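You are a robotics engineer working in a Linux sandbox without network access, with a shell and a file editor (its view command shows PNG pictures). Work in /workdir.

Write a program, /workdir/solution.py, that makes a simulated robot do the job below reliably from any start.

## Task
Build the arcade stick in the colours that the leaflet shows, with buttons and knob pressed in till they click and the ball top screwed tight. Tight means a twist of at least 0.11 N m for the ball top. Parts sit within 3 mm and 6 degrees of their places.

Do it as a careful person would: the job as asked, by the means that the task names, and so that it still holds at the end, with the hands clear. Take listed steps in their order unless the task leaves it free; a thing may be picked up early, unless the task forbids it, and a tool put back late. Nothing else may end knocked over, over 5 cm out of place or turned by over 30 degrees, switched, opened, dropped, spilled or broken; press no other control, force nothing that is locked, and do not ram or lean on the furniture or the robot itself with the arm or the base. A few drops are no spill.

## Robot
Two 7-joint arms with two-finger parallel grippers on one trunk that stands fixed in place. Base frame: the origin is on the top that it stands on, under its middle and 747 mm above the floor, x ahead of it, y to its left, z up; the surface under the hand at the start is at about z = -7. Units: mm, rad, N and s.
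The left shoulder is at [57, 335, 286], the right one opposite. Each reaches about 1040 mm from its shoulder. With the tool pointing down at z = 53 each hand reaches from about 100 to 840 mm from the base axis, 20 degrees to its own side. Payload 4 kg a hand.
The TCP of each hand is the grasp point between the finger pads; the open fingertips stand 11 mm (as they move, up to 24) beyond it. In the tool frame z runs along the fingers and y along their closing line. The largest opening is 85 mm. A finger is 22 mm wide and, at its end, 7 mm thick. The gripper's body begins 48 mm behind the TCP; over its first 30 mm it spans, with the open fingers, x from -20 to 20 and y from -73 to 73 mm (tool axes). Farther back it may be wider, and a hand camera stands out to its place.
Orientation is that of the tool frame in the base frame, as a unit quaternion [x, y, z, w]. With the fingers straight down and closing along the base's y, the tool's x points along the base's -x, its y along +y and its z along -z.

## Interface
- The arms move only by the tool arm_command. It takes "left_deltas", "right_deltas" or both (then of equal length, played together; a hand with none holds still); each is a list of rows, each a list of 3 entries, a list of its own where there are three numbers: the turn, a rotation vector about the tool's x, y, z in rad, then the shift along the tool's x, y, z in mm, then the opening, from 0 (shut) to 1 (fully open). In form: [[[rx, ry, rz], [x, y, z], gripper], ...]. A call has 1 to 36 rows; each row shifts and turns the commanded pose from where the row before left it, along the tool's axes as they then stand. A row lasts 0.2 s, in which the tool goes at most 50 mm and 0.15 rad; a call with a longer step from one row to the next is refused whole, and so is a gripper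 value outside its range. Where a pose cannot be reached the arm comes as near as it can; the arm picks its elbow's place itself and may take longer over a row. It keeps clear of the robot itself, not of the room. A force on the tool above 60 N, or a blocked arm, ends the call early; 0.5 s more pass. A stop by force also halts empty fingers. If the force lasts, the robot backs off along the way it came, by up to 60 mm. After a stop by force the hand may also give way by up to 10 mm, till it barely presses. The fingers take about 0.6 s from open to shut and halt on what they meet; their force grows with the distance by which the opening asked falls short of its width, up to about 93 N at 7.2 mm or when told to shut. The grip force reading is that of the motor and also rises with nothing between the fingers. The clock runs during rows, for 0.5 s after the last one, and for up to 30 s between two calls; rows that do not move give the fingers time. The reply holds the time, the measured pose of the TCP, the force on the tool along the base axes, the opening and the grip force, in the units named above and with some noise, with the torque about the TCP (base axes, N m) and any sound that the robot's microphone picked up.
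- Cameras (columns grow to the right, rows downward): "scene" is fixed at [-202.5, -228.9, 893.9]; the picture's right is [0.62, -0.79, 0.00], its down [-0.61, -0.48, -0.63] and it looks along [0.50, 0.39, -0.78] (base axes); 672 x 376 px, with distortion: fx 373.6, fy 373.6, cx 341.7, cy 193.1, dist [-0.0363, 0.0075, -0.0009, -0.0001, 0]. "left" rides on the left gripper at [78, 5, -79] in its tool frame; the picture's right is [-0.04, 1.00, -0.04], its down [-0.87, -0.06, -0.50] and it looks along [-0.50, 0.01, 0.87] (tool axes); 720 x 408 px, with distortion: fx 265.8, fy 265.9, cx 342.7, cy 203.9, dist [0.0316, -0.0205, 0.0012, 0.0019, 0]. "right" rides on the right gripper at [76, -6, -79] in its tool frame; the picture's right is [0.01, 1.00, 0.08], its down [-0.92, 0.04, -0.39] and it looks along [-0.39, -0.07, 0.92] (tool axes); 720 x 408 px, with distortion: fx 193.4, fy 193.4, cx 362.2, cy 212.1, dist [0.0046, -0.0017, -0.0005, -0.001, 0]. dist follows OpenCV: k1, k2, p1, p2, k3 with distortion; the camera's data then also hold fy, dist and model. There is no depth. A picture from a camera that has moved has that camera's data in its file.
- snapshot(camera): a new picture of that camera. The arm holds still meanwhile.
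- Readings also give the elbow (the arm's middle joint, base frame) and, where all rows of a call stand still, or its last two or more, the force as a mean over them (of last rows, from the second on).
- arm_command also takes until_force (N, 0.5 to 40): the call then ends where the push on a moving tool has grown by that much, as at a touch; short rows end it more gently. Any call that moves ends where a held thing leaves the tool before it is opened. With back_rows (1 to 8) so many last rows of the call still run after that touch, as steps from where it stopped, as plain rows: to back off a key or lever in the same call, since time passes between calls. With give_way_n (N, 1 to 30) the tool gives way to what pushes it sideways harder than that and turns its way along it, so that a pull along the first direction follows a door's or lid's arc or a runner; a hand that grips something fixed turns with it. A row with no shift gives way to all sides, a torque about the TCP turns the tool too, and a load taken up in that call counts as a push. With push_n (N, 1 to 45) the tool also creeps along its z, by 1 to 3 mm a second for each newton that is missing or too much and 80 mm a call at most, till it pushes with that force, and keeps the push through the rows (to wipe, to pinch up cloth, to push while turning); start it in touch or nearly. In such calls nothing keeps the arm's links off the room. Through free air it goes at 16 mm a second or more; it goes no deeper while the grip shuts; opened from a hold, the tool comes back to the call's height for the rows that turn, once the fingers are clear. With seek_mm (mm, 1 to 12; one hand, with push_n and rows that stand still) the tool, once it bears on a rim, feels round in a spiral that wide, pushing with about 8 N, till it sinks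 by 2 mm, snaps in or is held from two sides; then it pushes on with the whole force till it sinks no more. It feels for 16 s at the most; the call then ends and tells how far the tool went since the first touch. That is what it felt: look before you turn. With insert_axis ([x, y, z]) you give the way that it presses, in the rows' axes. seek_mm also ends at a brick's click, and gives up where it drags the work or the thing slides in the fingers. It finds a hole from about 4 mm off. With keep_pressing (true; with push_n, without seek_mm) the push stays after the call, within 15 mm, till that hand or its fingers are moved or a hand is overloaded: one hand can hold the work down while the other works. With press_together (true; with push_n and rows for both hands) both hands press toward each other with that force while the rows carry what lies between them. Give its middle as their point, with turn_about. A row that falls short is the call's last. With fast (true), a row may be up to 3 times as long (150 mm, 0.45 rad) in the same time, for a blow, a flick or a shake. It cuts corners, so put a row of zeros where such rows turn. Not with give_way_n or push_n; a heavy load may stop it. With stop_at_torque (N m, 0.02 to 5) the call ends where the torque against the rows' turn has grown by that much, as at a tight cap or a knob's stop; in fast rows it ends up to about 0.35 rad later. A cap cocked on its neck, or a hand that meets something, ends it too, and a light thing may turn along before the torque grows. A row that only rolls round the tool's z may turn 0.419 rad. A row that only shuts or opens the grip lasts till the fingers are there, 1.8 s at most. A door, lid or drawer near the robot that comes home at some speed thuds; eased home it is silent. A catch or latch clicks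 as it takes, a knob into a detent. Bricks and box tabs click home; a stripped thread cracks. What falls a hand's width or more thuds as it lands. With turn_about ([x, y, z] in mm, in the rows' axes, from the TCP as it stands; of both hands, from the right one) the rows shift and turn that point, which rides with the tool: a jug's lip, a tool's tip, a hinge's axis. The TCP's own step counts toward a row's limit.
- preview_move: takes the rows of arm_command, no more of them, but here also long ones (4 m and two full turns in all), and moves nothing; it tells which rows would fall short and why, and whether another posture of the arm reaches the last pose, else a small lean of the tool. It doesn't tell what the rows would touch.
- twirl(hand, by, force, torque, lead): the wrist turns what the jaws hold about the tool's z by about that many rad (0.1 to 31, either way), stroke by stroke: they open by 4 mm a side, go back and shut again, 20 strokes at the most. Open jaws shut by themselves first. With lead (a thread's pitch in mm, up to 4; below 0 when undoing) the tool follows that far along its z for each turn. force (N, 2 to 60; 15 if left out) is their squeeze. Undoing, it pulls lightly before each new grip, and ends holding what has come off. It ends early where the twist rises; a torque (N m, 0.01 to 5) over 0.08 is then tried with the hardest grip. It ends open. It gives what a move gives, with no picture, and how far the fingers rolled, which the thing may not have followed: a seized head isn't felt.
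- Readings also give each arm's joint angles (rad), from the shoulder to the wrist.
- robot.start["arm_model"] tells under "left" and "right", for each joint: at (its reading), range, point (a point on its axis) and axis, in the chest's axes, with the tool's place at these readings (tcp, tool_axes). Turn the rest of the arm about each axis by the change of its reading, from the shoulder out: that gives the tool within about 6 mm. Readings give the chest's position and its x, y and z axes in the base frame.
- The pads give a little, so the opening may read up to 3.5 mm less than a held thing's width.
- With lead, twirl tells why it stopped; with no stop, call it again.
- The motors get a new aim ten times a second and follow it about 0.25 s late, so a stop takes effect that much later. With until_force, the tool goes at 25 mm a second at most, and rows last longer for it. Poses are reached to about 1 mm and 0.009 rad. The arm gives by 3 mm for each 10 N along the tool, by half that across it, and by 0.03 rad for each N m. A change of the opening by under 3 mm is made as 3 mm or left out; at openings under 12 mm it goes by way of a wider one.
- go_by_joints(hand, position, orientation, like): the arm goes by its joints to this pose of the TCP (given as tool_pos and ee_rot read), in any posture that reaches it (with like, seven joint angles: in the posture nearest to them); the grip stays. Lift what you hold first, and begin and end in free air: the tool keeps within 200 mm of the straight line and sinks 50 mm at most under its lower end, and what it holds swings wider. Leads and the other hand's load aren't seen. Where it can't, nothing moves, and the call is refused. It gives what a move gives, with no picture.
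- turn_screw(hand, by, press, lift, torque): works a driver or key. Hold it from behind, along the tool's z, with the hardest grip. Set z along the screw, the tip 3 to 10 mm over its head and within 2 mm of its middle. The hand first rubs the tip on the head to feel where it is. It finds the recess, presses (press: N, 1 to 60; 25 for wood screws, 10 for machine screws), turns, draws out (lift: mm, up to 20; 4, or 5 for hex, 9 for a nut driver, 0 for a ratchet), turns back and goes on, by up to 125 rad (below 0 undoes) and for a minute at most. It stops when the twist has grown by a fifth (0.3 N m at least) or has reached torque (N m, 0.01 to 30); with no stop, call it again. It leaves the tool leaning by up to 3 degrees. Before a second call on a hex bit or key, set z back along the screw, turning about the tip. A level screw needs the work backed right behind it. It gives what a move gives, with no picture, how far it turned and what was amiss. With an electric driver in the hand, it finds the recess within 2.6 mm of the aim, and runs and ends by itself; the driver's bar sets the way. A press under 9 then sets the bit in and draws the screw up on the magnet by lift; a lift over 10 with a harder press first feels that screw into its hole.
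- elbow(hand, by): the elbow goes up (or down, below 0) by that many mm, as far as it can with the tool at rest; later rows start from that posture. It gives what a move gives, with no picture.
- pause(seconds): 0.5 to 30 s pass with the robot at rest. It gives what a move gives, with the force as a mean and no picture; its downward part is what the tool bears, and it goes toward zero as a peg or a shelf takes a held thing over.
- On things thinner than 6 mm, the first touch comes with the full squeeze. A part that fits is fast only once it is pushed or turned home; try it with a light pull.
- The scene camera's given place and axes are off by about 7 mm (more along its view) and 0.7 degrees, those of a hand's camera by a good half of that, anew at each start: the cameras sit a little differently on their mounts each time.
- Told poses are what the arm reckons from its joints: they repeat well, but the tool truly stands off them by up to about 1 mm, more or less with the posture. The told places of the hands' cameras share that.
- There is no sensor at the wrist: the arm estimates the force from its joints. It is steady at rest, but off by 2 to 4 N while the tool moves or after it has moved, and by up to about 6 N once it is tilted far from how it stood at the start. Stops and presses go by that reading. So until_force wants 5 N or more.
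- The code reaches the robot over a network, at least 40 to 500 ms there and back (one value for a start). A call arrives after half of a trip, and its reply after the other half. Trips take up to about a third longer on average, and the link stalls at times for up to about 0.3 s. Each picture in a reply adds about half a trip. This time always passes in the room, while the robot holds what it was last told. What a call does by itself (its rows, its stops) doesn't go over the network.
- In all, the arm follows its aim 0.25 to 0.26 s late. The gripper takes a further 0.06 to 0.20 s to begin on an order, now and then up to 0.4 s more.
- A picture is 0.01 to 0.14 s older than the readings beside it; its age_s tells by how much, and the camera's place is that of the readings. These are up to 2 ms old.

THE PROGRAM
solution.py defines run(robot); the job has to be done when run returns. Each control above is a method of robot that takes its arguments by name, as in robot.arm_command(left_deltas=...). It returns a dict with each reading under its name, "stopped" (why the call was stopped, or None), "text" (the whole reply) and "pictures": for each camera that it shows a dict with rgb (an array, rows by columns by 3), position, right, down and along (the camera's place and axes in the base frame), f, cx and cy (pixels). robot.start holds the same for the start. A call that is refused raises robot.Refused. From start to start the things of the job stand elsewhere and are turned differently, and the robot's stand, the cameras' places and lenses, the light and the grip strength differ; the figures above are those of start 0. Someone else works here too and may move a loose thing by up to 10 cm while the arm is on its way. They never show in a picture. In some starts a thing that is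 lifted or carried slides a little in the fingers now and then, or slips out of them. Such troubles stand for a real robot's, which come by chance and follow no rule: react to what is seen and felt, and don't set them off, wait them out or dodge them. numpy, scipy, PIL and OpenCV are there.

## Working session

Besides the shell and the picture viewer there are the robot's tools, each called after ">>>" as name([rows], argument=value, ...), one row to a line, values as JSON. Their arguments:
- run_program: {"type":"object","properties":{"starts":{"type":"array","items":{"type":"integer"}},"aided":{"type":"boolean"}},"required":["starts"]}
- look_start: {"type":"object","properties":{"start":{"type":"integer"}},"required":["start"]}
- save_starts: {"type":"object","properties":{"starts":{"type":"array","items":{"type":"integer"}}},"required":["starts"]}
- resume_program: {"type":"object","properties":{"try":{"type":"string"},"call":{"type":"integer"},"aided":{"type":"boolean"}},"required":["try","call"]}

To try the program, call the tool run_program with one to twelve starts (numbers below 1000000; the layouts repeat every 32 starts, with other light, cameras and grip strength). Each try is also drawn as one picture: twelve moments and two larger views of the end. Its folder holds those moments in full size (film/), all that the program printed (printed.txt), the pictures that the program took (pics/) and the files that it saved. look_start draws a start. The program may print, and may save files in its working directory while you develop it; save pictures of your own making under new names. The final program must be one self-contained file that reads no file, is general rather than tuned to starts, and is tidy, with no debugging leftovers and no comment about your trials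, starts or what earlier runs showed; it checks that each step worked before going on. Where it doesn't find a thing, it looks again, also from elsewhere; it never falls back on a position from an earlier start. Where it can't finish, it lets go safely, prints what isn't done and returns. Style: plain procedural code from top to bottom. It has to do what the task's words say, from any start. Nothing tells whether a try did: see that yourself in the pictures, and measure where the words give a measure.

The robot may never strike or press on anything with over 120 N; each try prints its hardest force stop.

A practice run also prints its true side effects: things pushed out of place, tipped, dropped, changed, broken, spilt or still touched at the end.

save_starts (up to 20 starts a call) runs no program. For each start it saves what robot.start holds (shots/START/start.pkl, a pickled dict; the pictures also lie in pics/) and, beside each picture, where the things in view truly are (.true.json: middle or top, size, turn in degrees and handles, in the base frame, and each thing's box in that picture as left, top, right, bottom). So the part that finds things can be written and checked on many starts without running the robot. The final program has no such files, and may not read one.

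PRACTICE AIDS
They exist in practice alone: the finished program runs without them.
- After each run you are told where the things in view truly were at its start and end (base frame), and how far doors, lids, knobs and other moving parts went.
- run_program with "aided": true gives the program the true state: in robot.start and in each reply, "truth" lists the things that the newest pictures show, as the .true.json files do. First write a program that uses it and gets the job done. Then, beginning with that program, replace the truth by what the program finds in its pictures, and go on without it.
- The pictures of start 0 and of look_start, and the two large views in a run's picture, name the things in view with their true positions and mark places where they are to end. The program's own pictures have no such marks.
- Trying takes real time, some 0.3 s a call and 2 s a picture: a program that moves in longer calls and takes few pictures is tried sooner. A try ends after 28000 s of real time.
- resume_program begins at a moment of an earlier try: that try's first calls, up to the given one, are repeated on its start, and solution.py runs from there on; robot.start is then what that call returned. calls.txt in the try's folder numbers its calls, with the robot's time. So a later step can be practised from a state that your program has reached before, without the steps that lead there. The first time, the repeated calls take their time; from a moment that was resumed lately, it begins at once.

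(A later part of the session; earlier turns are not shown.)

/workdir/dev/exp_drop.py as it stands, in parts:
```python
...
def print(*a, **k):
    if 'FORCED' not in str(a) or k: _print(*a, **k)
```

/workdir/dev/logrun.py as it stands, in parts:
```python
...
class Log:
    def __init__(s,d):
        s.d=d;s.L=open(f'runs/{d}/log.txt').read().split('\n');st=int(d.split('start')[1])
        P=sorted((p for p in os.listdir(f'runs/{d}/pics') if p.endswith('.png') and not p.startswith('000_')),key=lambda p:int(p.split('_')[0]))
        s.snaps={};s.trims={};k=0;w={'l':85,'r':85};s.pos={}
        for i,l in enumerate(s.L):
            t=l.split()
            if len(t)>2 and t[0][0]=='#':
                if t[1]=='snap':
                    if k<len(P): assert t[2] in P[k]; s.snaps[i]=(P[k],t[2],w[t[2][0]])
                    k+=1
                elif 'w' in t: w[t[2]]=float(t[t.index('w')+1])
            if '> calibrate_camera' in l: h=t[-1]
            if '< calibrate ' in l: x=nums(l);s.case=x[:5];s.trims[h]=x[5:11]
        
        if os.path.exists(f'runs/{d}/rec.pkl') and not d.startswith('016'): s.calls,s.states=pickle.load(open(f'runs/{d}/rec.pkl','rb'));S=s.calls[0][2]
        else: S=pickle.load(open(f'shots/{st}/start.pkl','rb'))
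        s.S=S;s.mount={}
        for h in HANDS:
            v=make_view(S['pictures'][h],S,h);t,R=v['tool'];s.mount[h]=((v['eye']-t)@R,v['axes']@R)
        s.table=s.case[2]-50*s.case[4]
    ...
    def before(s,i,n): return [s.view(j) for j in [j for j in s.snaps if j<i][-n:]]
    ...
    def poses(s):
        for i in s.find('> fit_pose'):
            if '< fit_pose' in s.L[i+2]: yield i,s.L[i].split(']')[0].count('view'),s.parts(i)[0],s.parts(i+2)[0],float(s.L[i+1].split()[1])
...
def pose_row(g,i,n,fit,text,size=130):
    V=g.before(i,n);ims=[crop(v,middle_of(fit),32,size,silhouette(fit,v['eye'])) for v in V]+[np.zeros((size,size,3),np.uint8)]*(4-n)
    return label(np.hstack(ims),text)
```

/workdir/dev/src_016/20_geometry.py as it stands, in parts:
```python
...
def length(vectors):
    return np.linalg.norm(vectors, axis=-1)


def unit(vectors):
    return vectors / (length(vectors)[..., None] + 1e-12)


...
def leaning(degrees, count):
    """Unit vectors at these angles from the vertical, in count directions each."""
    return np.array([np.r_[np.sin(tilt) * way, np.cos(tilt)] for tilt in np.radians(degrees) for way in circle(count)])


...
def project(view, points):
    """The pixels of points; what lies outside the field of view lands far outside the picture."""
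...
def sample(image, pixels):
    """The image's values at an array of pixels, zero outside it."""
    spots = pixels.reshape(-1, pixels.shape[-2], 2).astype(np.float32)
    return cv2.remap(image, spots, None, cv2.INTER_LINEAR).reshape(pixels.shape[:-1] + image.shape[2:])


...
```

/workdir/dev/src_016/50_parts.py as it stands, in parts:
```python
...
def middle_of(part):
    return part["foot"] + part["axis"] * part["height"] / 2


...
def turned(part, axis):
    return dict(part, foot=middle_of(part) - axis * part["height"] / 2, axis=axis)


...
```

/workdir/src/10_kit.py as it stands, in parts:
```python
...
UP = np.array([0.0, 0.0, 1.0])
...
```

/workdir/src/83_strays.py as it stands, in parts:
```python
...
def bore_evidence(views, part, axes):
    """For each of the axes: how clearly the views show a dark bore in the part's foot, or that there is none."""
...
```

```bash
cd /workdir
sed -n '1438,1720p' runs/020_start40/log.txt | grep -v "go_by\|snap\|follow_case\|suspects\|take_stock\|close_views\|JUDGED\|> search\|< search\|> bring\|back_off" | cut -c1-190 | head -90; sed -n 1,50p src/50_parts.py
```

```text
    > fit_pose [view, view, view, view] <pink ball [ 450.79 -182.87  -1. ] 0.86> [0. 0. 0.]
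    < fit_pose <pink ball [ 440.36 -169.46  12. ] 0.78 tilt 91 az -52>
    > pick {hand=right cost=2.54 pitch=-0.42 heading=-0.92 part=<pink ball [ 440.36 -169.46  12. ] 0.68 tilt 91 az -52> width=33.08 shallow=0.00 sighted=True}
      #854 arm_c r  [455.4, -190.4, 57.6] F [1.8, 2.5, -0.1] w 45.2 T 0.11 t 2446.7  
      #855 arm_c r {until_force=8} [455.3, -189.4, 27.4] F [1.4, 2.2, 0.8] w 45.2 T 0.13 t 2448.7  
      #856 arm_c r  [455.2, -189.5, 27.4] F [1.3, 2.2, 0.9] w 32.5 T 0.13 t 2450.6  
      #857 arm_c r  [455.5, -189.5, 128.6] F [0.9, 1.6, -1.8] w 32.5 T 0.15 t 2452.4  
  < bring False
    #858 arm_c r  [455.2, -190.2, 165.0] F [-0.4, 2.1, -2.2] w 32.5 T -0.04 t 2453.7  
    > set_down right
      #860 arm_c r {until_force=8} [463.6, -366.2, 30.6] F [0.0, 2.1, 1.0] w 32.5 T -0.04 t 2466.6  
      #861 arm_c r {until_force=5} [463.4, -366.4, 24.8] F [-0.2, 1.1, 1.9] w 32.5 T -0.1 t 2469.0  stopped in row 7 (right hand): TOUCH
      #862 arm_c r  [463.4, -366.4, 24.8] F [-0.1, 1.2, 1.5] w 40.5 T -0.1 t 2470.8  
      #863 arm_c r  [463.3, -365.5, 125.5] F [-0.1, 2.0, -3.0] w 40.5 T -0.12 t 2472.8  
    #864 arm_c r  [463.5, -365.5, 125.2] F [0.0, 2.0, -3.2] w 85.2 T -0.12 t 2474.4  
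    > fit_pose [view, view, view, view] <pink ball [ 460.22 -380.3  -1. ] 0.86> [-0.06 -0.19 0.98]
    < fit_pose <pink ball [ 454.93 -365.95  15.2 ] 0.81 tilt 100 az -66>
    > pick {hand=right cost=0.66 pitch=-0.42 heading=-1.17 part=<pink ball [ 454.93 -365.95  15.2 ] 0.68 tilt 100 az -66> width=33.08 shallow=0.00 sighted=True}
      #882 arm_c r  [461.8, -383.7, 60.6] F [0.5, 1.5, 0.3] w 45.2 T 0.0 t 2543.1  
      #883 arm_c r {until_force=8} [462.6, -384.5, 32.1] F [1.6, 0.2, 0.3] w 45.2 T 0.06 t 2545.1  
      #884 arm_c r  [462.5, -384.6, 32.2] F [1.5, 0.6, 0.3] w 32.5 T 0.06 t 2547.0  
      #885 arm_c r  [462.8, -384.3, 132.4] F [1.0, 0.8, -2.1] w 32.5 T 0.11 t 2548.8  
  < bring False
    #886 arm_c r  [462.5, -384.7, 165.3] F [0.0, 1.4, -1.0] w 32.5 T -0.06 t 2550.1  
    > set_down right
      #891 arm_c r {until_force=8} [258.4, 214.8, 26.5] F [1.4, 1.8, 1.1] w 32.5 T 0.35 t 2576.1  
      #892 arm_c r {until_force=5} [258.6, 215.2, 19.5] F [1.1, 0.4, 4.5] w 32.5 T 0.41 t 2578.3  
      #893 arm_c r  [258.5, 215.1, 19.6] F [1.3, 1.5, 0.9] w 40.5 T 0.4 t 2580.4  
      #894 arm_c r  [259.1, 214.9, 117.9] F [1.1, 2.2, -0.8] w 40.5 T 0.3 t 2582.5  
    #895 arm_c r  [258.8, 215.3, 117.7] F [1.2, 2.1, -0.8] w 85.2 T 0.16 t 2583.9  
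    > fit_pose [view, view, view, view] <pink ball [244.76 217.04 -3. ] 0.88> [-0.34 0.09 0.93]
    < fit_pose <pink ball [249.8 216.33 -4.63] 0.85 tilt 20 az 164>
    > pick {hand=right cost=0.11 pitch=0.00 heading=6.01 part=<pink ball [249.8 216.33 -4.63] 0.80 tilt 20 az 164> width=33.08 shallow=0.00 sighted=True}
      #914 arm_c r  [245.2, 217.8, 57.8] F [1.1, 0.2, -0.2] w 45.2 T -0.11 t 2654.6  
      #915 arm_c r {until_force=8} [244.7, 217.1, 27.4] F [-0.1, 1.3, 1.4] w 45.2 T -0.1 t 2656.5  
      #916 arm_c r  [244.7, 217.1, 27.8] F [0.0, 1.1, 1.5] w 32.5 T -0.09 t 2657.8  
      #917 arm_c r  [244.6, 217.3, 128.1] F [0.2, 2.5, -1.1] w 32.5 T -0.21 t 2659.7  
  < bring False
    #918 arm_c r  [244.8, 216.8, 165.1] F [-0.7, 0.1, -3.0] w 32.5 T -0.27 t 2660.9  
    > set_down right
      #921 arm_c r {until_force=8} [495.9, -387.1, 34.7] F [0.5, 1.3, 0.4] w 32.5 T -0.22 t 2673.7  
      #922 arm_c r {until_force=5} [496.9, -386.1, 27.8] F [-0.4, 2.0, 3.8] w 32.5 T -0.06 t 2676.0  
      #923 arm_c r  [496.2, -387.1, 25.8] F [1.1, 0.2, 1.6] w 40.0 T 0.0 t 2677.2  
      #924 arm_c r  [495.8, -386.2, 125.9] F [0.7, 0.9, -0.6] w 40.0 T -0.17 t 2679.3  
    #925 arm_c r  [496.0, -386.1, 125.6] F [0.7, 0.8, -0.4] w 85.2 T -0.16 t 2680.8  
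    > fit_pose [view, view, view, view] <pink ball [ 499.51 -389.1   1. ] 0.89> [-0.02 -0.06 1. ]
    < fit_pose <pink ball [ 500.68 -388.59  -4.3 ] 0.80 tilt 3 az -112>
    > pick {hand=right cost=0.40 pitch=0.00 heading=1.07 part=<pink ball [ 500.68 -388.59  -4.3 ] 0.75 tilt 3 az -112> width=33.08 shallow=0.00 sighted=True}
      #943 arm_c r  [500.3, -389.5, 58.8] F [1.0, 0.2, 0.2] w 45.2 T -0.12 t 2738.3  
      #944 arm_c r {until_force=8} [500.6, -389.7, 29.0] F [1.3, 0.6, 0.1] w 45.2 T -0.03 t 2740.4  
      #945 arm_c r  [500.2, -389.6, 28.9] F [0.8, 1.0, 0.9] w 32.8 T -0.04 t 2742.1  
      #946 arm_c r  [499.4, -389.9, 129.8] F [0.9, 0.9, -2.7] w 32.8 T -0.14 t 2743.7  
    > put_in right {place=ball colour=pink shape=ball} 0.00
      > insert right {place=ball colour=pink shape=ball}
        #949 arm_c r {until_force=8} [310.9, 39.8, 119.0] F [2.0, 1.5, 0.6] w 32.8 T 0.04 t 2755.8  
        #950 arm_c r {until_force=7} [311.3, 40.2, 115.2] F [0.1, 1.8, 0.2] w 32.8 T -0.07 t 2758.3  stopped in row 8 (right hand): TOUCH
        #951 arm_c r {push_n=7 seek_mm=3 insert_axis=[-0.00, 0.00, 1.00]} [311.4, 36.9, 115.1] F [4.8, 2.0, 5.5] w 32.8 T -0.15 t 2775.8  
      < insert False
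      #952 arm_c r  [309.4, 35.4, 163.3] F [0.7, 1.8, -1.2] w 32.8 T -0.18 t 2777.0  
      > insert right {place=ball colour=pink shape=ball}
        #955 arm_c r {until_force=8} [312.1, 40.8, 120.0] F [0.6, 0.4, 0.5] w 32.8 T -0.09 t 2780.0  
        #956 arm_c r {until_force=7} [312.2, 40.7, 115.2] F [0.0, 1.1, 1.7] w 32.8 T -0.1 t 2782.6  stopped in row 9 (right hand): TOUCH
        #957 arm_c r {push_n=7 seek_mm=3 insert_axis=[-0.00, -0.00, 1.00]} [315.7, 39.9, 115.1] F [0.5, 2.6, 6.2] w 32.8 T -0.17 t 2800.2  
      < insert False
      #958 arm_c r  [315.5, 37.9, 163.3] F [-0.1, 0.8, -1.1] w 32.8 T -0.1 t 2801.4  
      > insert right {place=ball colour=pink shape=ball}
        #961 arm_c r {until_force=8} [312.0, 39.9, 120.0] F [0.4, 2.1, 0.4] w 32.8 T -0.18 t 2804.4  
        #962 arm_c r {until_force=7} [311.1, 40.5, 114.9] F [1.8, 0.2, 1.0] w 32.8 T -0.17 t 2807.0  stopped in row 8 (right hand): TOUCH
        #963 arm_c r {push_n=7 seek_mm=3 insert_axis=[-0.00, 0.00, 1.00]} [314.5, 40.2, 115.1] F [-2.2, 5.5, 5.8] w 32.8 T -0.16 t 2824.4  
      < insert False
      #964 arm_c r  [314.2, 38.1, 163.4] F [0.2, 0.6, -2.7] w 32.8 T -0.21 t 2825.7  
      !! put_in Setback('the part did not go into its seat')
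    !! bring Setback('the part did not go into its seat')
    #965 arm_c r  [313.9, 37.6, 163.2] F [0.4, 1.6, -2.3] w 32.8 T -0.2 t 2826.7  
    > set_down right
      #967 arm_c r {until_force=8} [239.4, 204.8, 28.0] F [1.2, 0.1, 0.9] w 32.8 T 0.16 t 2840.6  
      #968 arm_c r {until_force=5} [239.4, 205.2, 26.4] F [0.4, 0.5, 0.9] w 32.8 T -0.28 t 2842.4  stopped in row 4 (right hand): TOUCH
      #969 arm_c r  [239.4, 205.4, 26.6] F [1.6, 1.8, 0.5] w 40.5 T -0.08 t 2843.8  
      #970 arm_c r  [239.0, 204.3, 126.4] F [1.4, 2.2, -1.0] w 40.5 T 0.0 t 2845.8  
    #971 arm_c r  [239.1, 204.5, 126.1] F [1.4, 1.9, -0.8] w 85.2 T -0.01 t 2847.3  
    > fit_pose [view, view, view, view] <pink ball [240.02 219.66 -1. ] 0.84> [-0.  0.86 -0.51]
    < fit_pose <pink ball [235.92 236.17 12.51] 0.86 tilt 93 az -75>
    > pick {hand=right cost=0.22 pitch=-0.42 heading=-1.31 part=<pink ball [235.92 236.17 12.51] 0.75 tilt 93 az -75> width=33.08 shallow=0.00 sighted=True}
      #989 arm_c r  [240.5, 216.4, 60.8] F [1.6, 0.4, -0.4] w 45.2 T 0.11 t 2912.9  
      #990 arm_c r {until_force=8} [240.0, 217.7, 30.7] F [0.7, 1.2, 0.1] w 45.2 T 0.22 t 2915.0  
      #991 arm_c r  [240.0, 217.3, 30.5] F [0.4, 1.6, 0.3] w 32.5 T 0.23 t 2916.7  
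      #992 arm_c r  [239.7, 217.8, 130.9] F [1.6, 1.5, -0.9] w 32.5 T 0.08 t 2918.3  
  < bring False
    #993 arm_c r  [239.6, 217.3, 165.1] F [1.3, 0.9, -1.4] w 32.5 T -0.1 t 2919.5  
    > set_down right
# ---------------------------------------------------------------- seeing the loose parts

def new_part(colour, shape, scale, foot, floor=-np.inf):
    """An upright part, of which nothing shows below floor."""
    profile = np.array(PROFILES[shape]) * scale
    radius, height = profile.max(axis=0)
    return {"colour": colour, "shape": shape, "profile": profile, "radius": radius, "height": height,
            "scale": scale, "foot": foot, "axis": UP, "floor": floor}


def middle_of(part):
    return part["foot"] + part["axis"] * part["height"] / 2


def moved(part, by):
    return dict(part, foot=part["foot"] + by)


def turned(part, axis):
    return dict(part, foot=middle_of(part) - axis * part["height"] / 2, axis=axis)


def upright(part):
    return part["axis"][Z] > 0.97


def square_to(direction):
    """Two unit vectors at right angles to the direction and to each other."""
    first = unit(np.cross(direction, np.eye(3)[abs(direction).argmin()]))
    return np.array([first, np.cross(direction, first)])


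def part_rings(part, count):
    """Points on the part's surface, by ring of its profile."""
    radii, heights = part["profile"].T[..., None, None]
    return part["foot"] + heights * part["axis"] + radii * (circle(count) @ square_to(part["axis"]))


def lowest(part):
    return part_rings(part, 32)[..., Z].min()


def silhouette(part, eye):
    """The part's outline as seen from eye, as points on the plane through its middle that faces the eye."""
    rays = np.maximum(part_rings(part, 32), [-np.inf, -np.inf, part["floor"]]) - eye
    toward = middle_of(part) - eye
    across = square_to(unit(toward))
    flat = rays @ across.T * (toward @ toward / (rays @ toward))[..., None]
    mask = np.zeros((320, 320), np.uint8)
    for pair in zip(flat, flat[1:]):
```

```bash
cd /workdir && cat > /tmp/v.py <<'E'
exec(open('dev/load.py').read()); exec(open('dev/logrun.py').read())
rows=[]
for d in ('020_start40','020_start43'):
    g=Log(d)
    for i,n,sus,fit,j in g.poses():
        if fit['shape']=='ball':
            try: rows.append(pose_row(g,i,n,fit,f'{d[-2:]} {i} t{np.degrees(np.arccos(fit["axis"][2])):.0f}',170))
            except Exception as e: print(i,e)
while len(rows)%2: rows.append(rows[0]*0)
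cv2.imwrite('dev/a.png',np.hstack([np.vstack(rows[:len(rows)//2]),np.vstack(rows[len(rows)//2:])])[:,:,::-1])
E
python3 /tmp/v.py
```

```text
(no output)
```

View /workdir/dev/a.png

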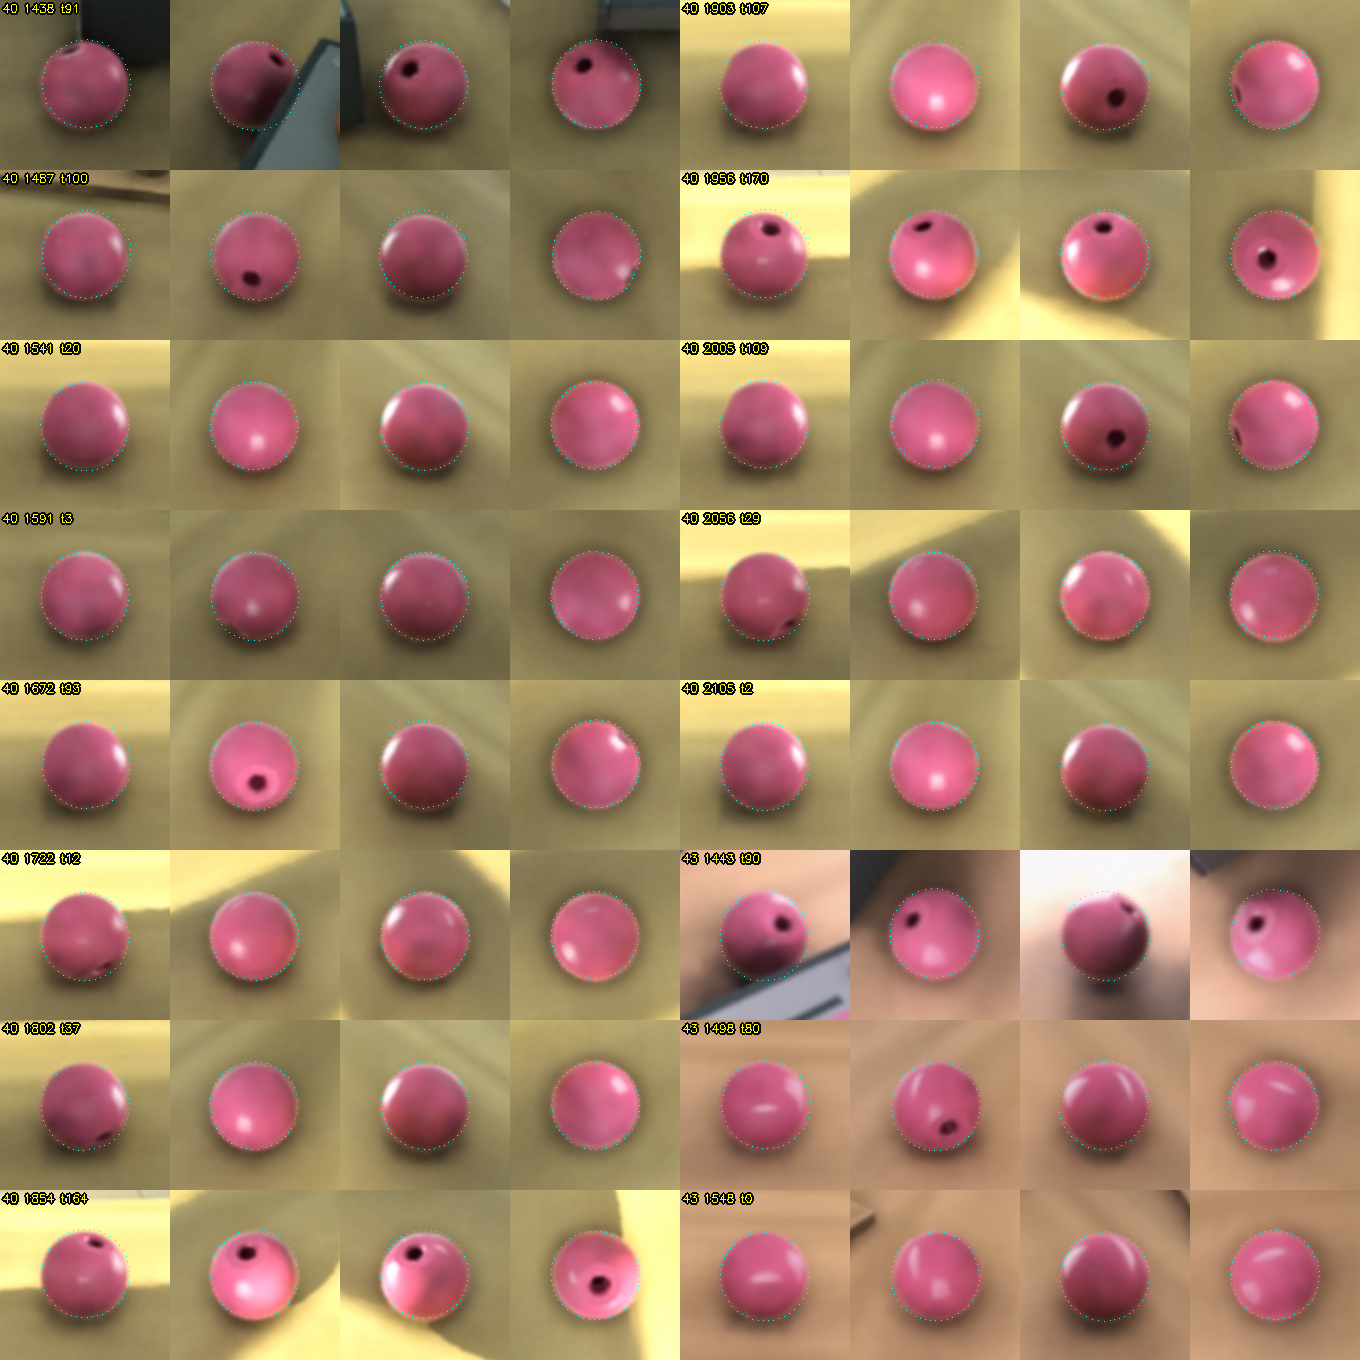

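```bash
cd /workdir && cat > /tmp/v.py <<'E'
exec(open('dev/load.py').read()); exec(open('dev/logrun.py').read())
data=[]
for d in ('020_start40','020_start43'):
    g=Log(d)
    for i,n,sus,fit,j in g.poses():
        if fit['shape']=='ball':
            V=g.before(i,n); c=fit['foot']+fit['axis']*16*fit['scale']
            out=[]
            axes=leaning(np.arange(30,181,3),120)
            for v in V:
                u=unit(v['eye']-c); e=bore_evidence([v],turned(fit,UP),axes); a=axes[e.argmax()]
                out.append('eye t%3d az%4d d%3d -> t%3d az%4d e%.2f'%(np.degrees(np.arccos(u[2])),np.degrees(np.arctan2(u[1],u[0])),length(v['eye']-c),np.degrees(np.arccos(a[2])),np.degrees(np.arctan2(a[1],a[0])),e.max()))
            print(d[-2:],i,'t%3d z%.1f'%(np.degrees(np.arccos(fit['axis'][2])),middle_of(fit)[2]-g.table),' | '.join(o if not o.endswith('0.00') else o[:20]+' '*21 for o in out))
    print(g.case)
E
python3 /tmp/v.py; python3 - <<'E'
import json,glob
for s in (8,11,0,3):
    for f in glob.glob(f'/workdir/shots/{s}/pics/*.true.json'):
        for t in json.load(open(f)):
            if 'ball' in t['name']: print(s,t)
E
```

```text
40 1438 t 91 z16.8 eye t 39 az  -3 d153 -> t 84 az-171 e0.04 | eye t 46 az 117 d151 -> t150 az  11 e0.25 | eye t 55 az-106 d153 -> t138 az  44 e0.32 | eye t  1 az  -5 d153 -> t153 az  24 e0.40
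40 1487 t100 z17.5 eye t 47 az  -2 d150                      | eye t 47 az 118 d151 -> t 99 az -63 e0.30 | eye t 55 az-121 d152 -> t 66 az  59 e0.08 | eye t  8 az  48 d152                     
40 1541 t 19 z15.4 eye t 54 az  -2 d152                      | eye t 46 az 102 d151                      | eye t 55 az-121 d152 -> t 66 az  63 e0.04 | eye t  1 az -23 d153                     
40 1591 t  3 z16.7 eye t 46 az  -2 d154 -> t 75 az-168 e0.02 | eye t 54 az 118 d154 -> t 66 az -93 e0.02 | eye t 46 az-122 d155 -> t 75 az  63 e0.05 | eye t  7 az  34 d155                     
40 1672 t 93 z16.8 eye t 55 az  -2 d152                      | eye t 46 az 102 d151 -> t114 az -75 e0.18 | eye t 55 az-121 d152 -> t 69 az  69 e0.03 | eye t  1 az -31 d153                     
40 1722 t 11 z16.8 eye t 54 az  -2 d152 -> t 75 az-153 e0.10 | eye t 46 az 148 d152                      | eye t 31 az-123 d154                      | eye t  8 az 168 d154                     
40 1802 t 37 z16.9 eye t 54 az  -2 d152 -> t 75 az-159 e0.14 | eye t 39 az 132 d152                      | eye t 54 az-122 d153 -> t 66 az  41 e0.03 | eye t  1 az -25 d154                     
40 1854 t164 z16.9 eye t 56 az  -2 d150 -> t162 az-129 e0.17 | eye t 48 az 132 d150 -> t156 az -81 e0.41 | eye t 31 az-153 d150 -> t168 az -45 e0.38 | eye t  1 az  80 d150 -> t170 az -78 e0.41
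40 1903 t107 z16.9 eye t 55 az  -2 d151                      | eye t 47 az 102 d151                      | eye t 55 az-122 d151 -> t111 az  69 e0.35 | eye t  1 az -18 d152 -> t123 az  74 e0.02
40 1956 t169 z16.9 eye t 56 az  -2 d151 -> t153 az-168 e0.24 | eye t 48 az 132 d150 -> t165 az-105 e0.40 | eye t 31 az-153 d150 -> t174 az-171 e0.37 | eye t  1 az  96 d150 -> t174 az-132 e0.39
40 2005 t109 z16.3 eye t 55 az  -2 d152 -> t 66 az 180 e0.02 | eye t 47 az 102 d152                      | eye t 55 az-121 d152 -> t111 az  69 e0.35 | eye t  1 az -24 d154 -> t119 az  74 e0.06
40 2056 t 29 z16.3 eye t 54 az  -2 d153 -> t 78 az-147 e0.13 | eye t 46 az 147 d152                      | eye t 31 az-123 d154                      | eye t  7 az 168 d154                     
40 2105 t  1 z16.8 eye t 54 az  -2 d152                      | eye t 46 az 102 d152                      | eye t 54 az-121 d153 -> t 63 az  54 e0.04 | eye t  2 az -28 d154                     
[332.04 -46.99  42.41  -1.54   0.95]
43 1443 t 90 z16.7 eye t 40 az -29 d156 -> t 90 az 131 e0.19 | eye t 25 az 119 d156 -> t150 az-144 e0.30 | eye t 49 az -74 d155 -> t 84 az 131 e0.17 | eye t  1 az 143 d156 -> t153 az-150 e0.33
43 1498 t 80 z16.9 eye t 46 az   2 d160                      | eye t 54 az 122 d159 -> t 93 az -45 e0.20 | eye t 46 az-117 d160 -> t 72 az  56 e0.01 | eye t  2 az-146 d161                     
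43 1548 t  0 z15.8 eye t 54 az   1 d159                      | eye t 46 az 107 d160                      | eye t 54 az-118 d160 -> t 66 az  48 e0.04 | eye t  2 az 169 d160                     
[330.13 257.1   46.01  -1.57   0.96]Traceback (most recent call last):
  File "<stdin>", line 5, in <module>
TypeError: string indices must be integers, not 'str'
```

```bash
cd /workdir && sed -n 76,135p src/20_geometry.py; cat > /tmp/v.py <<'E'
exec(open('dev/load.py').read()); exec(open('dev/logrun.py').read())
import glob
data=[]
for d in sorted(glob.glob('runs/0[12]*')):
    d=d[5:]
    if not os.path.exists(f'runs/{d}/log.txt') or '< fit_pose <pink' not in open(f'runs/{d}/log.txt').read(): continue
    try:
        g=Log(d)
        for i,n,sus,fit,j in g.poses():
            if fit['shape']=='ball': data.append((d,i,g.before(i,n),fit))
    except Exception as e: print(d,repr(e))
pickle.dump(data,open('/tmp/balls.pkl','wb')); print([(d,i) for d,i,_,_ in data])
E
python3 /tmp/v.py
```

```text
def make_view(picture, readings, hand):
    """A picture with what is needed to measure in it; hand is None for the fixed camera."""
    rgb = picture["rgb"].astype(np.float32)
    smooth = cv2.GaussianBlur(rgb, (0, 0), 0.7)
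    dx, dy = (cv2.Scharr(smooth, -1, *order) / 32 for order in ((1, 0), (0, 1)))
    view = {"hand": hand, "rgb": smooth, "pale": rgb.min(axis=2),
            "slopes": np.dstack([(dx * dx).sum(2), (dx * dy).sum(2), (dy * dy).sum(2)]),
            "focal": np.array([picture["f"], picture.get("fy", picture["f"])]),
            "middle": np.array([picture["cx"], picture["cy"]]), "dist": picture.get("dist", np.zeros(5)),
            "eye": np.array(picture["position"], float),
            "axes": np.array([picture["right"], picture["down"], picture["along"]], float),
            "clear": np.pad(np.ones((rgb.shape[0] - 4, rgb.shape[1] - 4), np.uint8), 2)}
    view["told"] = (view["eye"], view["axes"])
    if hand:
        view["tool"] = tool_pose(readings, hand)
        for box in gripper_boxes(readings[hand + "_width"]):
            points = grid(*(np.linspace(*span, 5) for span in box))
            view["clear"] = blank_out(view, view["clear"], view["tool"][0] + points @ view["tool"][1].T)
    return view


def trimmed(view, trim):
    """The view with its camera shifted (mm) and turned (mrad) on its mount, in tool axes."""
    eye, axes = view["told"]
    tool = view["tool"][1]
    turn = Rotation.from_rotvec(tool @ trim[3:] / 1000).as_matrix()
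    return dict(view, eye=eye + tool @ trim[:3], axes=axes @ turn.T)


def project(view, points):
    """The pixels of points; what lies outside the field of view lands far outside the picture."""
    local = (points - view["eye"]) @ view["axes"].T
    depth = np.maximum(local[..., 2], 1e-3)
    x, y = local[..., 0] / depth, local[..., 1] / depth
    shrink = np.minimum(1, 20 / (np.hypot(x, y) + 1e-9))
    x, y = x * shrink, y * shrink
    k1, k2, p1, p2, k3 = view["dist"]
    r2 = np.minimum(x * x + y * y, 2.6)
    bulge = 1 + r2 * (k1 + r2 * (k2 + r2 * k3))
    bent = np.stack([x * bulge + 2 * p1 * x * y + p2 * (r2 + 2 * x * x),
                     y * bulge + 2 * p2 * x * y + p1 * (r2 + 2 * y * y)], axis=-1)
    return bent * view["focal"] + view["middle"]


def sample(image, pixels):
    """The image's values at an array of pixels, zero outside it."""
    spots = pixels.reshape(-1, pixels.shape[-2], 2).astype(np.float32)
    return cv2.remap(image, spots, None, cv2.INTER_LINEAR).reshape(pixels.shape[:-1] + image.shape[2:])


def in_sight(view, pixels):
    """Which pixels are neither hidden by the hand nor in the far corners of the lens."""
    return (sample(view["clear"], pixels) > 0) & (length((pixels - view["middle"]) / view["focal"]) < 1.45)


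def blank_out(view, mask, points):
    """The mask without what a convex body through these points hides."""
    points = points.reshape(-1, 3)
    points = points[(points - view["eye"]) @ view["axes"][2] > 5]
    mask = mask.copy()
[('016_start5', 5344), ('016_start5', 5398), ('016_start5', 5454), ('016_start5', 5502), ('016_start5', 5553), ('016_start5', 5634), ('020_start40', 1438), ('020_start40', 1487), ('020_start40', 1541), ('020_start40', 1591), ('020_start40', 1672), ('020_start40', 1722), ('020_start40', 1802), ('020_start40', 1854), ('020_start40', 1903), ('020_start40', 1956), ('020_start40', 2005), ('020_start40', 2056), ('020_start40', 2105), ('020_start43', 1443), ('020_start43', 1498), ('020_start43', 1548)]
```

```bash
cd /workdir && cat > /tmp/v.py <<'E'
exec(open('dev/load.py').read()); exec(open('dev/logrun.py').read())
data=pickle.load(open('/tmp/balls.pkl','rb'))
axes=leaning(np.arange(45,181,3),120)
for d,i,V,fit in data:
    part=turned(fit,UP); feet=middle_of(part)-axes*part['height']/2; out=[]; tot=0
    for v in V:
        shade=v['rgb'].max(axis=-1)+1
        spots=1-shade/cv2.morphologyEx(shade,cv2.MORPH_CLOSE,np.ones((15,15)))
        facing=-(axes*unit(v['eye']-feet)).sum(-1)
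        e=sample(spots,project(v,feet))*np.clip(3*facing,0,1); a=axes[e.argmax()]; tot=tot+e**2
        out.append('t%3d az%4d e%.2f'%(np.degrees(np.arccos(a[2])),np.degrees(np.arctan2(a[1],a[0])),e.max()))
    a=axes[tot.argmax()]
    print(d[-2:],i,'t%3d'%np.degrees(np.arccos(fit['axis'][2])),' | '.join(out),'=> t%3d az%4d e%.2f'%(np.degrees(np.arccos(a[2])),np.degrees(np.arctan2(a[1],a[0])),tot.max()**.5))
E
python3 /tmp/v.py
```

```text
t5 5344 t107 t105 az 158 e0.76 | t159 az  12 e0.06 | t 69 az  69 e0.14 | t119 az 153 e0.14 => t105 az 158 e0.76
t5 5398 t 64 t129 az 167 e0.10 | t165 az  50 e0.04 | t 63 az  78 e0.17 | t123 az  54 e0.04 => t 63 az  78 e0.17
t5 5454 t111 t126 az-162 e0.03 | t111 az -27 e0.71 | t111 az  -9 e0.63 | t119 az -21 e0.25 => t111 az -27 e0.72
t5 5502 t134 t 59 az-174 e0.11 | t135 az  24 e0.70 | t126 az  47 e0.76 | t138 az  36 e0.78 => t135 az  29 e1.14
t5 5553 t  0 t 66 az 158 e0.09 | t126 az  41 e0.05 | t 78 az  50 e0.13 | t114 az  45 e0.04 => t 78 az  50 e0.13
t5 5634 t  0 t 59 az 176 e0.13 | t156 az  -9 e0.07 | t 59 az  72 e0.23 | t153 az -93 e0.04 => t 59 az  72 e0.23
40 1438 t 91 t156 az  50 e0.38 | t150 az  11 e0.78 | t138 az  44 e0.83 | t153 az  24 e0.83 => t153 az  17 e1.08
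40 1487 t100 t119 az-177 e0.11 | t102 az -63 e0.68 | t 59 az  59 e0.16 | t162 az  69 e0.06 => t102 az -63 e0.69
40 1541 t 19 t 75 az-165 e0.09 | t159 az  29 e0.03 | t 72 az  99 e0.17 | t126 az  39 e0.07 => t 72 az  99 e0.17
40 1591 t  3 t 69 az-171 e0.18 | t 66 az -93 e0.26 | t 69 az  63 e0.14 | t123 az-174 e0.05 => t 66 az -93 e0.26
40 1672 t 93 t 59 az-177 e0.12 | t114 az -75 e0.66 | t 63 az  38 e0.14 | t135 az  41 e0.10 => t114 az -75 e0.66
40 1722 t 11 t 75 az-150 e0.40 | t129 az  32 e0.11 | t126 az  56 e0.08 | t138 az-150 e0.06 => t 75 az-150 e0.40
40 1802 t 37 t 75 az-156 e0.42 | t123 az  29 e0.04 | t 81 az  99 e0.22 | t129 az  36 e0.08 => t 75 az-156 e0.42
40 1854 t164 t162 az-129 e0.68 | t156 az -81 e0.83 | t168 az -45 e0.86 | t170 az -78 e0.86 => t165 az -66 e1.30
40 1903 t107 t 84 az 126 e0.13 | t126 az-156 e0.02 | t111 az  69 e0.74 | t123 az  74 e0.33 => t111 az  69 e0.74
40 1956 t169 t153 az-168 e0.74 | t165 az-105 e0.82 | t174 az-171 e0.83 | t174 az-132 e0.83 => t170 az-111 e1.31
40 2005 t109 t 84 az 129 e0.17 | t 78 az -93 e0.04 | t111 az  69 e0.75 | t117 az  72 e0.39 => t111 az  69 e0.77
40 2056 t 29 t 75 az-144 e0.47 | t132 az  32 e0.11 | t 90 az  39 e0.10 | t123 az  69 e0.07 => t 75 az-144 e0.47
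40 2105 t  1 t 81 az 131 e0.08 | t153 az  20 e0.05 | t 81 az 108 e0.20 | t150 az  69 e0.05 => t 81 az 108 e0.20
43 1443 t 90 t144 az-168 e0.75 | t150 az-144 e0.74 | t147 az-177 e0.49 | t153 az-150 e0.80 => t150 az-156 e1.11
43 1498 t 80 t 69 az-177 e0.10 | t 93 az -45 e0.61 | t 69 az  56 e0.17 | t114 az  56 e0.11 => t 93 az -45 e0.61
43 1548 t  0 t 59 az 174 e0.21 | t123 az  12 e0.10 | t 59 az  63 e0.22 | t119 az  44 e0.06 => t 59 az  63 e0.22
```

```bash
cd /workdir && python3 dev/sum.py 020 | grep washer | cut -c150-700; sed -n '1445,$p' runs/020_start45/log.txt | grep -n "stopped\|< fit_pose\|JUDGED\|> pick\|!!" | cut -c1-220 | head -50
```

```text
ot close on part] 1985:S(0.36 t10 z46) [fingers met something beside p] 2264:S(0.43 t29 z34) [no arm can get there] [dev time limit] 

ingers not close on part] 1705:S(0.31 t50 z33) [no arm can get there] 1978:S(0.32 t50 z33) [no arm can get there] [fingers met something beside p] 2501:S(0.31 t29 z32) [no arm can get there] ...
ose on part] 1726:S(0.88 t0 z0) [fingers not close on part] 1802:S(0.79 t0 z-2) [fingers not close on part] 1877:S(0.79 t0 z-5) [fingers not close on part] 1931:S(0.88 t0 z0) ...
(left hand): held thing ] 1727:S(0.48 t10 z51) [not come up] 2019:S(0.46 t10 z51) [not come up] 2129:S(0.55 t10 z51) [not come up] 2185:S(0.61 t10 z50) [fingers not close on part] ...
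34:    JUDGED 0.25
35:    < fit_pose <black washer [373.26 152.05 45.16] 0.43 tilt 11 az 119>
51:    JUDGED 0.28
52:    < fit_pose <black washer [371.41 83.38 44.42] 0.45 tilt 50 az -30>
87:    JUDGED 0.27
88:    < fit_pose <black washer [367.77 196.  42.55] 0.42 tilt 50 az 29>
104:    JUDGED 0.28
105:    < fit_pose <black washer [369.06 153.05 45.22] 0.47 tilt 50 az -30>
165:    JUDGED 0.27
166:    < fit_pose <black washer [370.11 119.81 43.89] 0.42 tilt 50 az -30>
179:    JUDGED 0.27
180:    < fit_pose <black washer [371.59 84.48 42.42] 0.42 tilt 50 az -30>
243:    JUDGED 0.26
244:    < fit_pose <black washer [366.67 187.92 40.42] 0.45 tilt 50 az 149>
260:    JUDGED 0.31
261:    < fit_pose <black washer [370.9  92.55 39.35] 0.47 tilt 50 az 29>
264:    !! bring Setback('no arm can get there')
307:    JUDGED 0.26
308:    < fit_pose <black washer [372.7 186.52 45.16] 0.44 tilt 11 az 119>
324:    JUDGED 0.26
325:    < fit_pose <black washer [370.34 117.8  47.09] 0.43 tilt 50 az -30>
359:    JUDGED 0.27
360:    < fit_pose <black washer [367.98 161.25 38.82] 0.42 tilt 50 az 29>
376:    JUDGED 0.29
377:    < fit_pose <black washer [368.94 119.  41.13] 0.48 tilt 29 az 0>
438:    JUDGED 0.27
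439:    < fit_pose <black washer [367.29 188.23 41.89] 0.40 tilt 50 az -30>
452:    JUDGED 0.26
453:    < fit_pose <black washer [369.79 119.53 43.89] 0.40 tilt 50 az -30>
516:    JUDGED 0.26
517:    < fit_pose <black washer [366.59 187.56 38.82] 0.41 tilt 50 az -30>
533:    JUDGED 0.32
534:    < fit_pose <black washer [370.74 92.08 39.35] 0.47 tilt 50 az 29>
537:    !! bring Setback('no arm can get there')
581:    JUDGED 0.29
582:    < fit_pose <black washer [368.2 186.36 33.13] 0.49 tilt 29 az 0>
598:    JUDGED 0.25
599:    < fit_pose <black washer [369.78 118.18 46.55] 0.41 tilt 50 az -30>
633:    JUDGED 0.27
634:    < fit_pose <black washer [373.46 153.03 39.35] 0.43 tilt 50 az -150>
695:    JUDGED 0.28
696:    < fit_pose <black washer [367.27 188.17 41.89] 0.41 tilt 50 az -30>
709:    JUDGED 0.26
710:    < fit_pose <black washer [371.49 93.02 41.89] 0.43 tilt 50 az 29>
773:    JUDGED 0.26
774:    < fit_pose <black washer [363.03 191.64 45.82] 0.41 tilt 11 az 0>
792:    JUDGED 0.14
793:    < fit_pose <black washer [ 260.26 -377.35  -2.09] 0.24 tilt 70 az -150>
797:    > pick {hand=right cost=1.52 pitch=0.00 heading=-1.27 part=<black washer [ 374.5 -375.56  19.4 ] 0.53> width=37.50 shallow=0.00 sighted=True}
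800:      #1326 arm_c r {until_force=8} [370.1, -367.5, 62.7] F [-0.9, -0.3, -0.4] w 49.1 T 0.25 t 3812.3  stopped in row 1 (right hand): TOUCH
```

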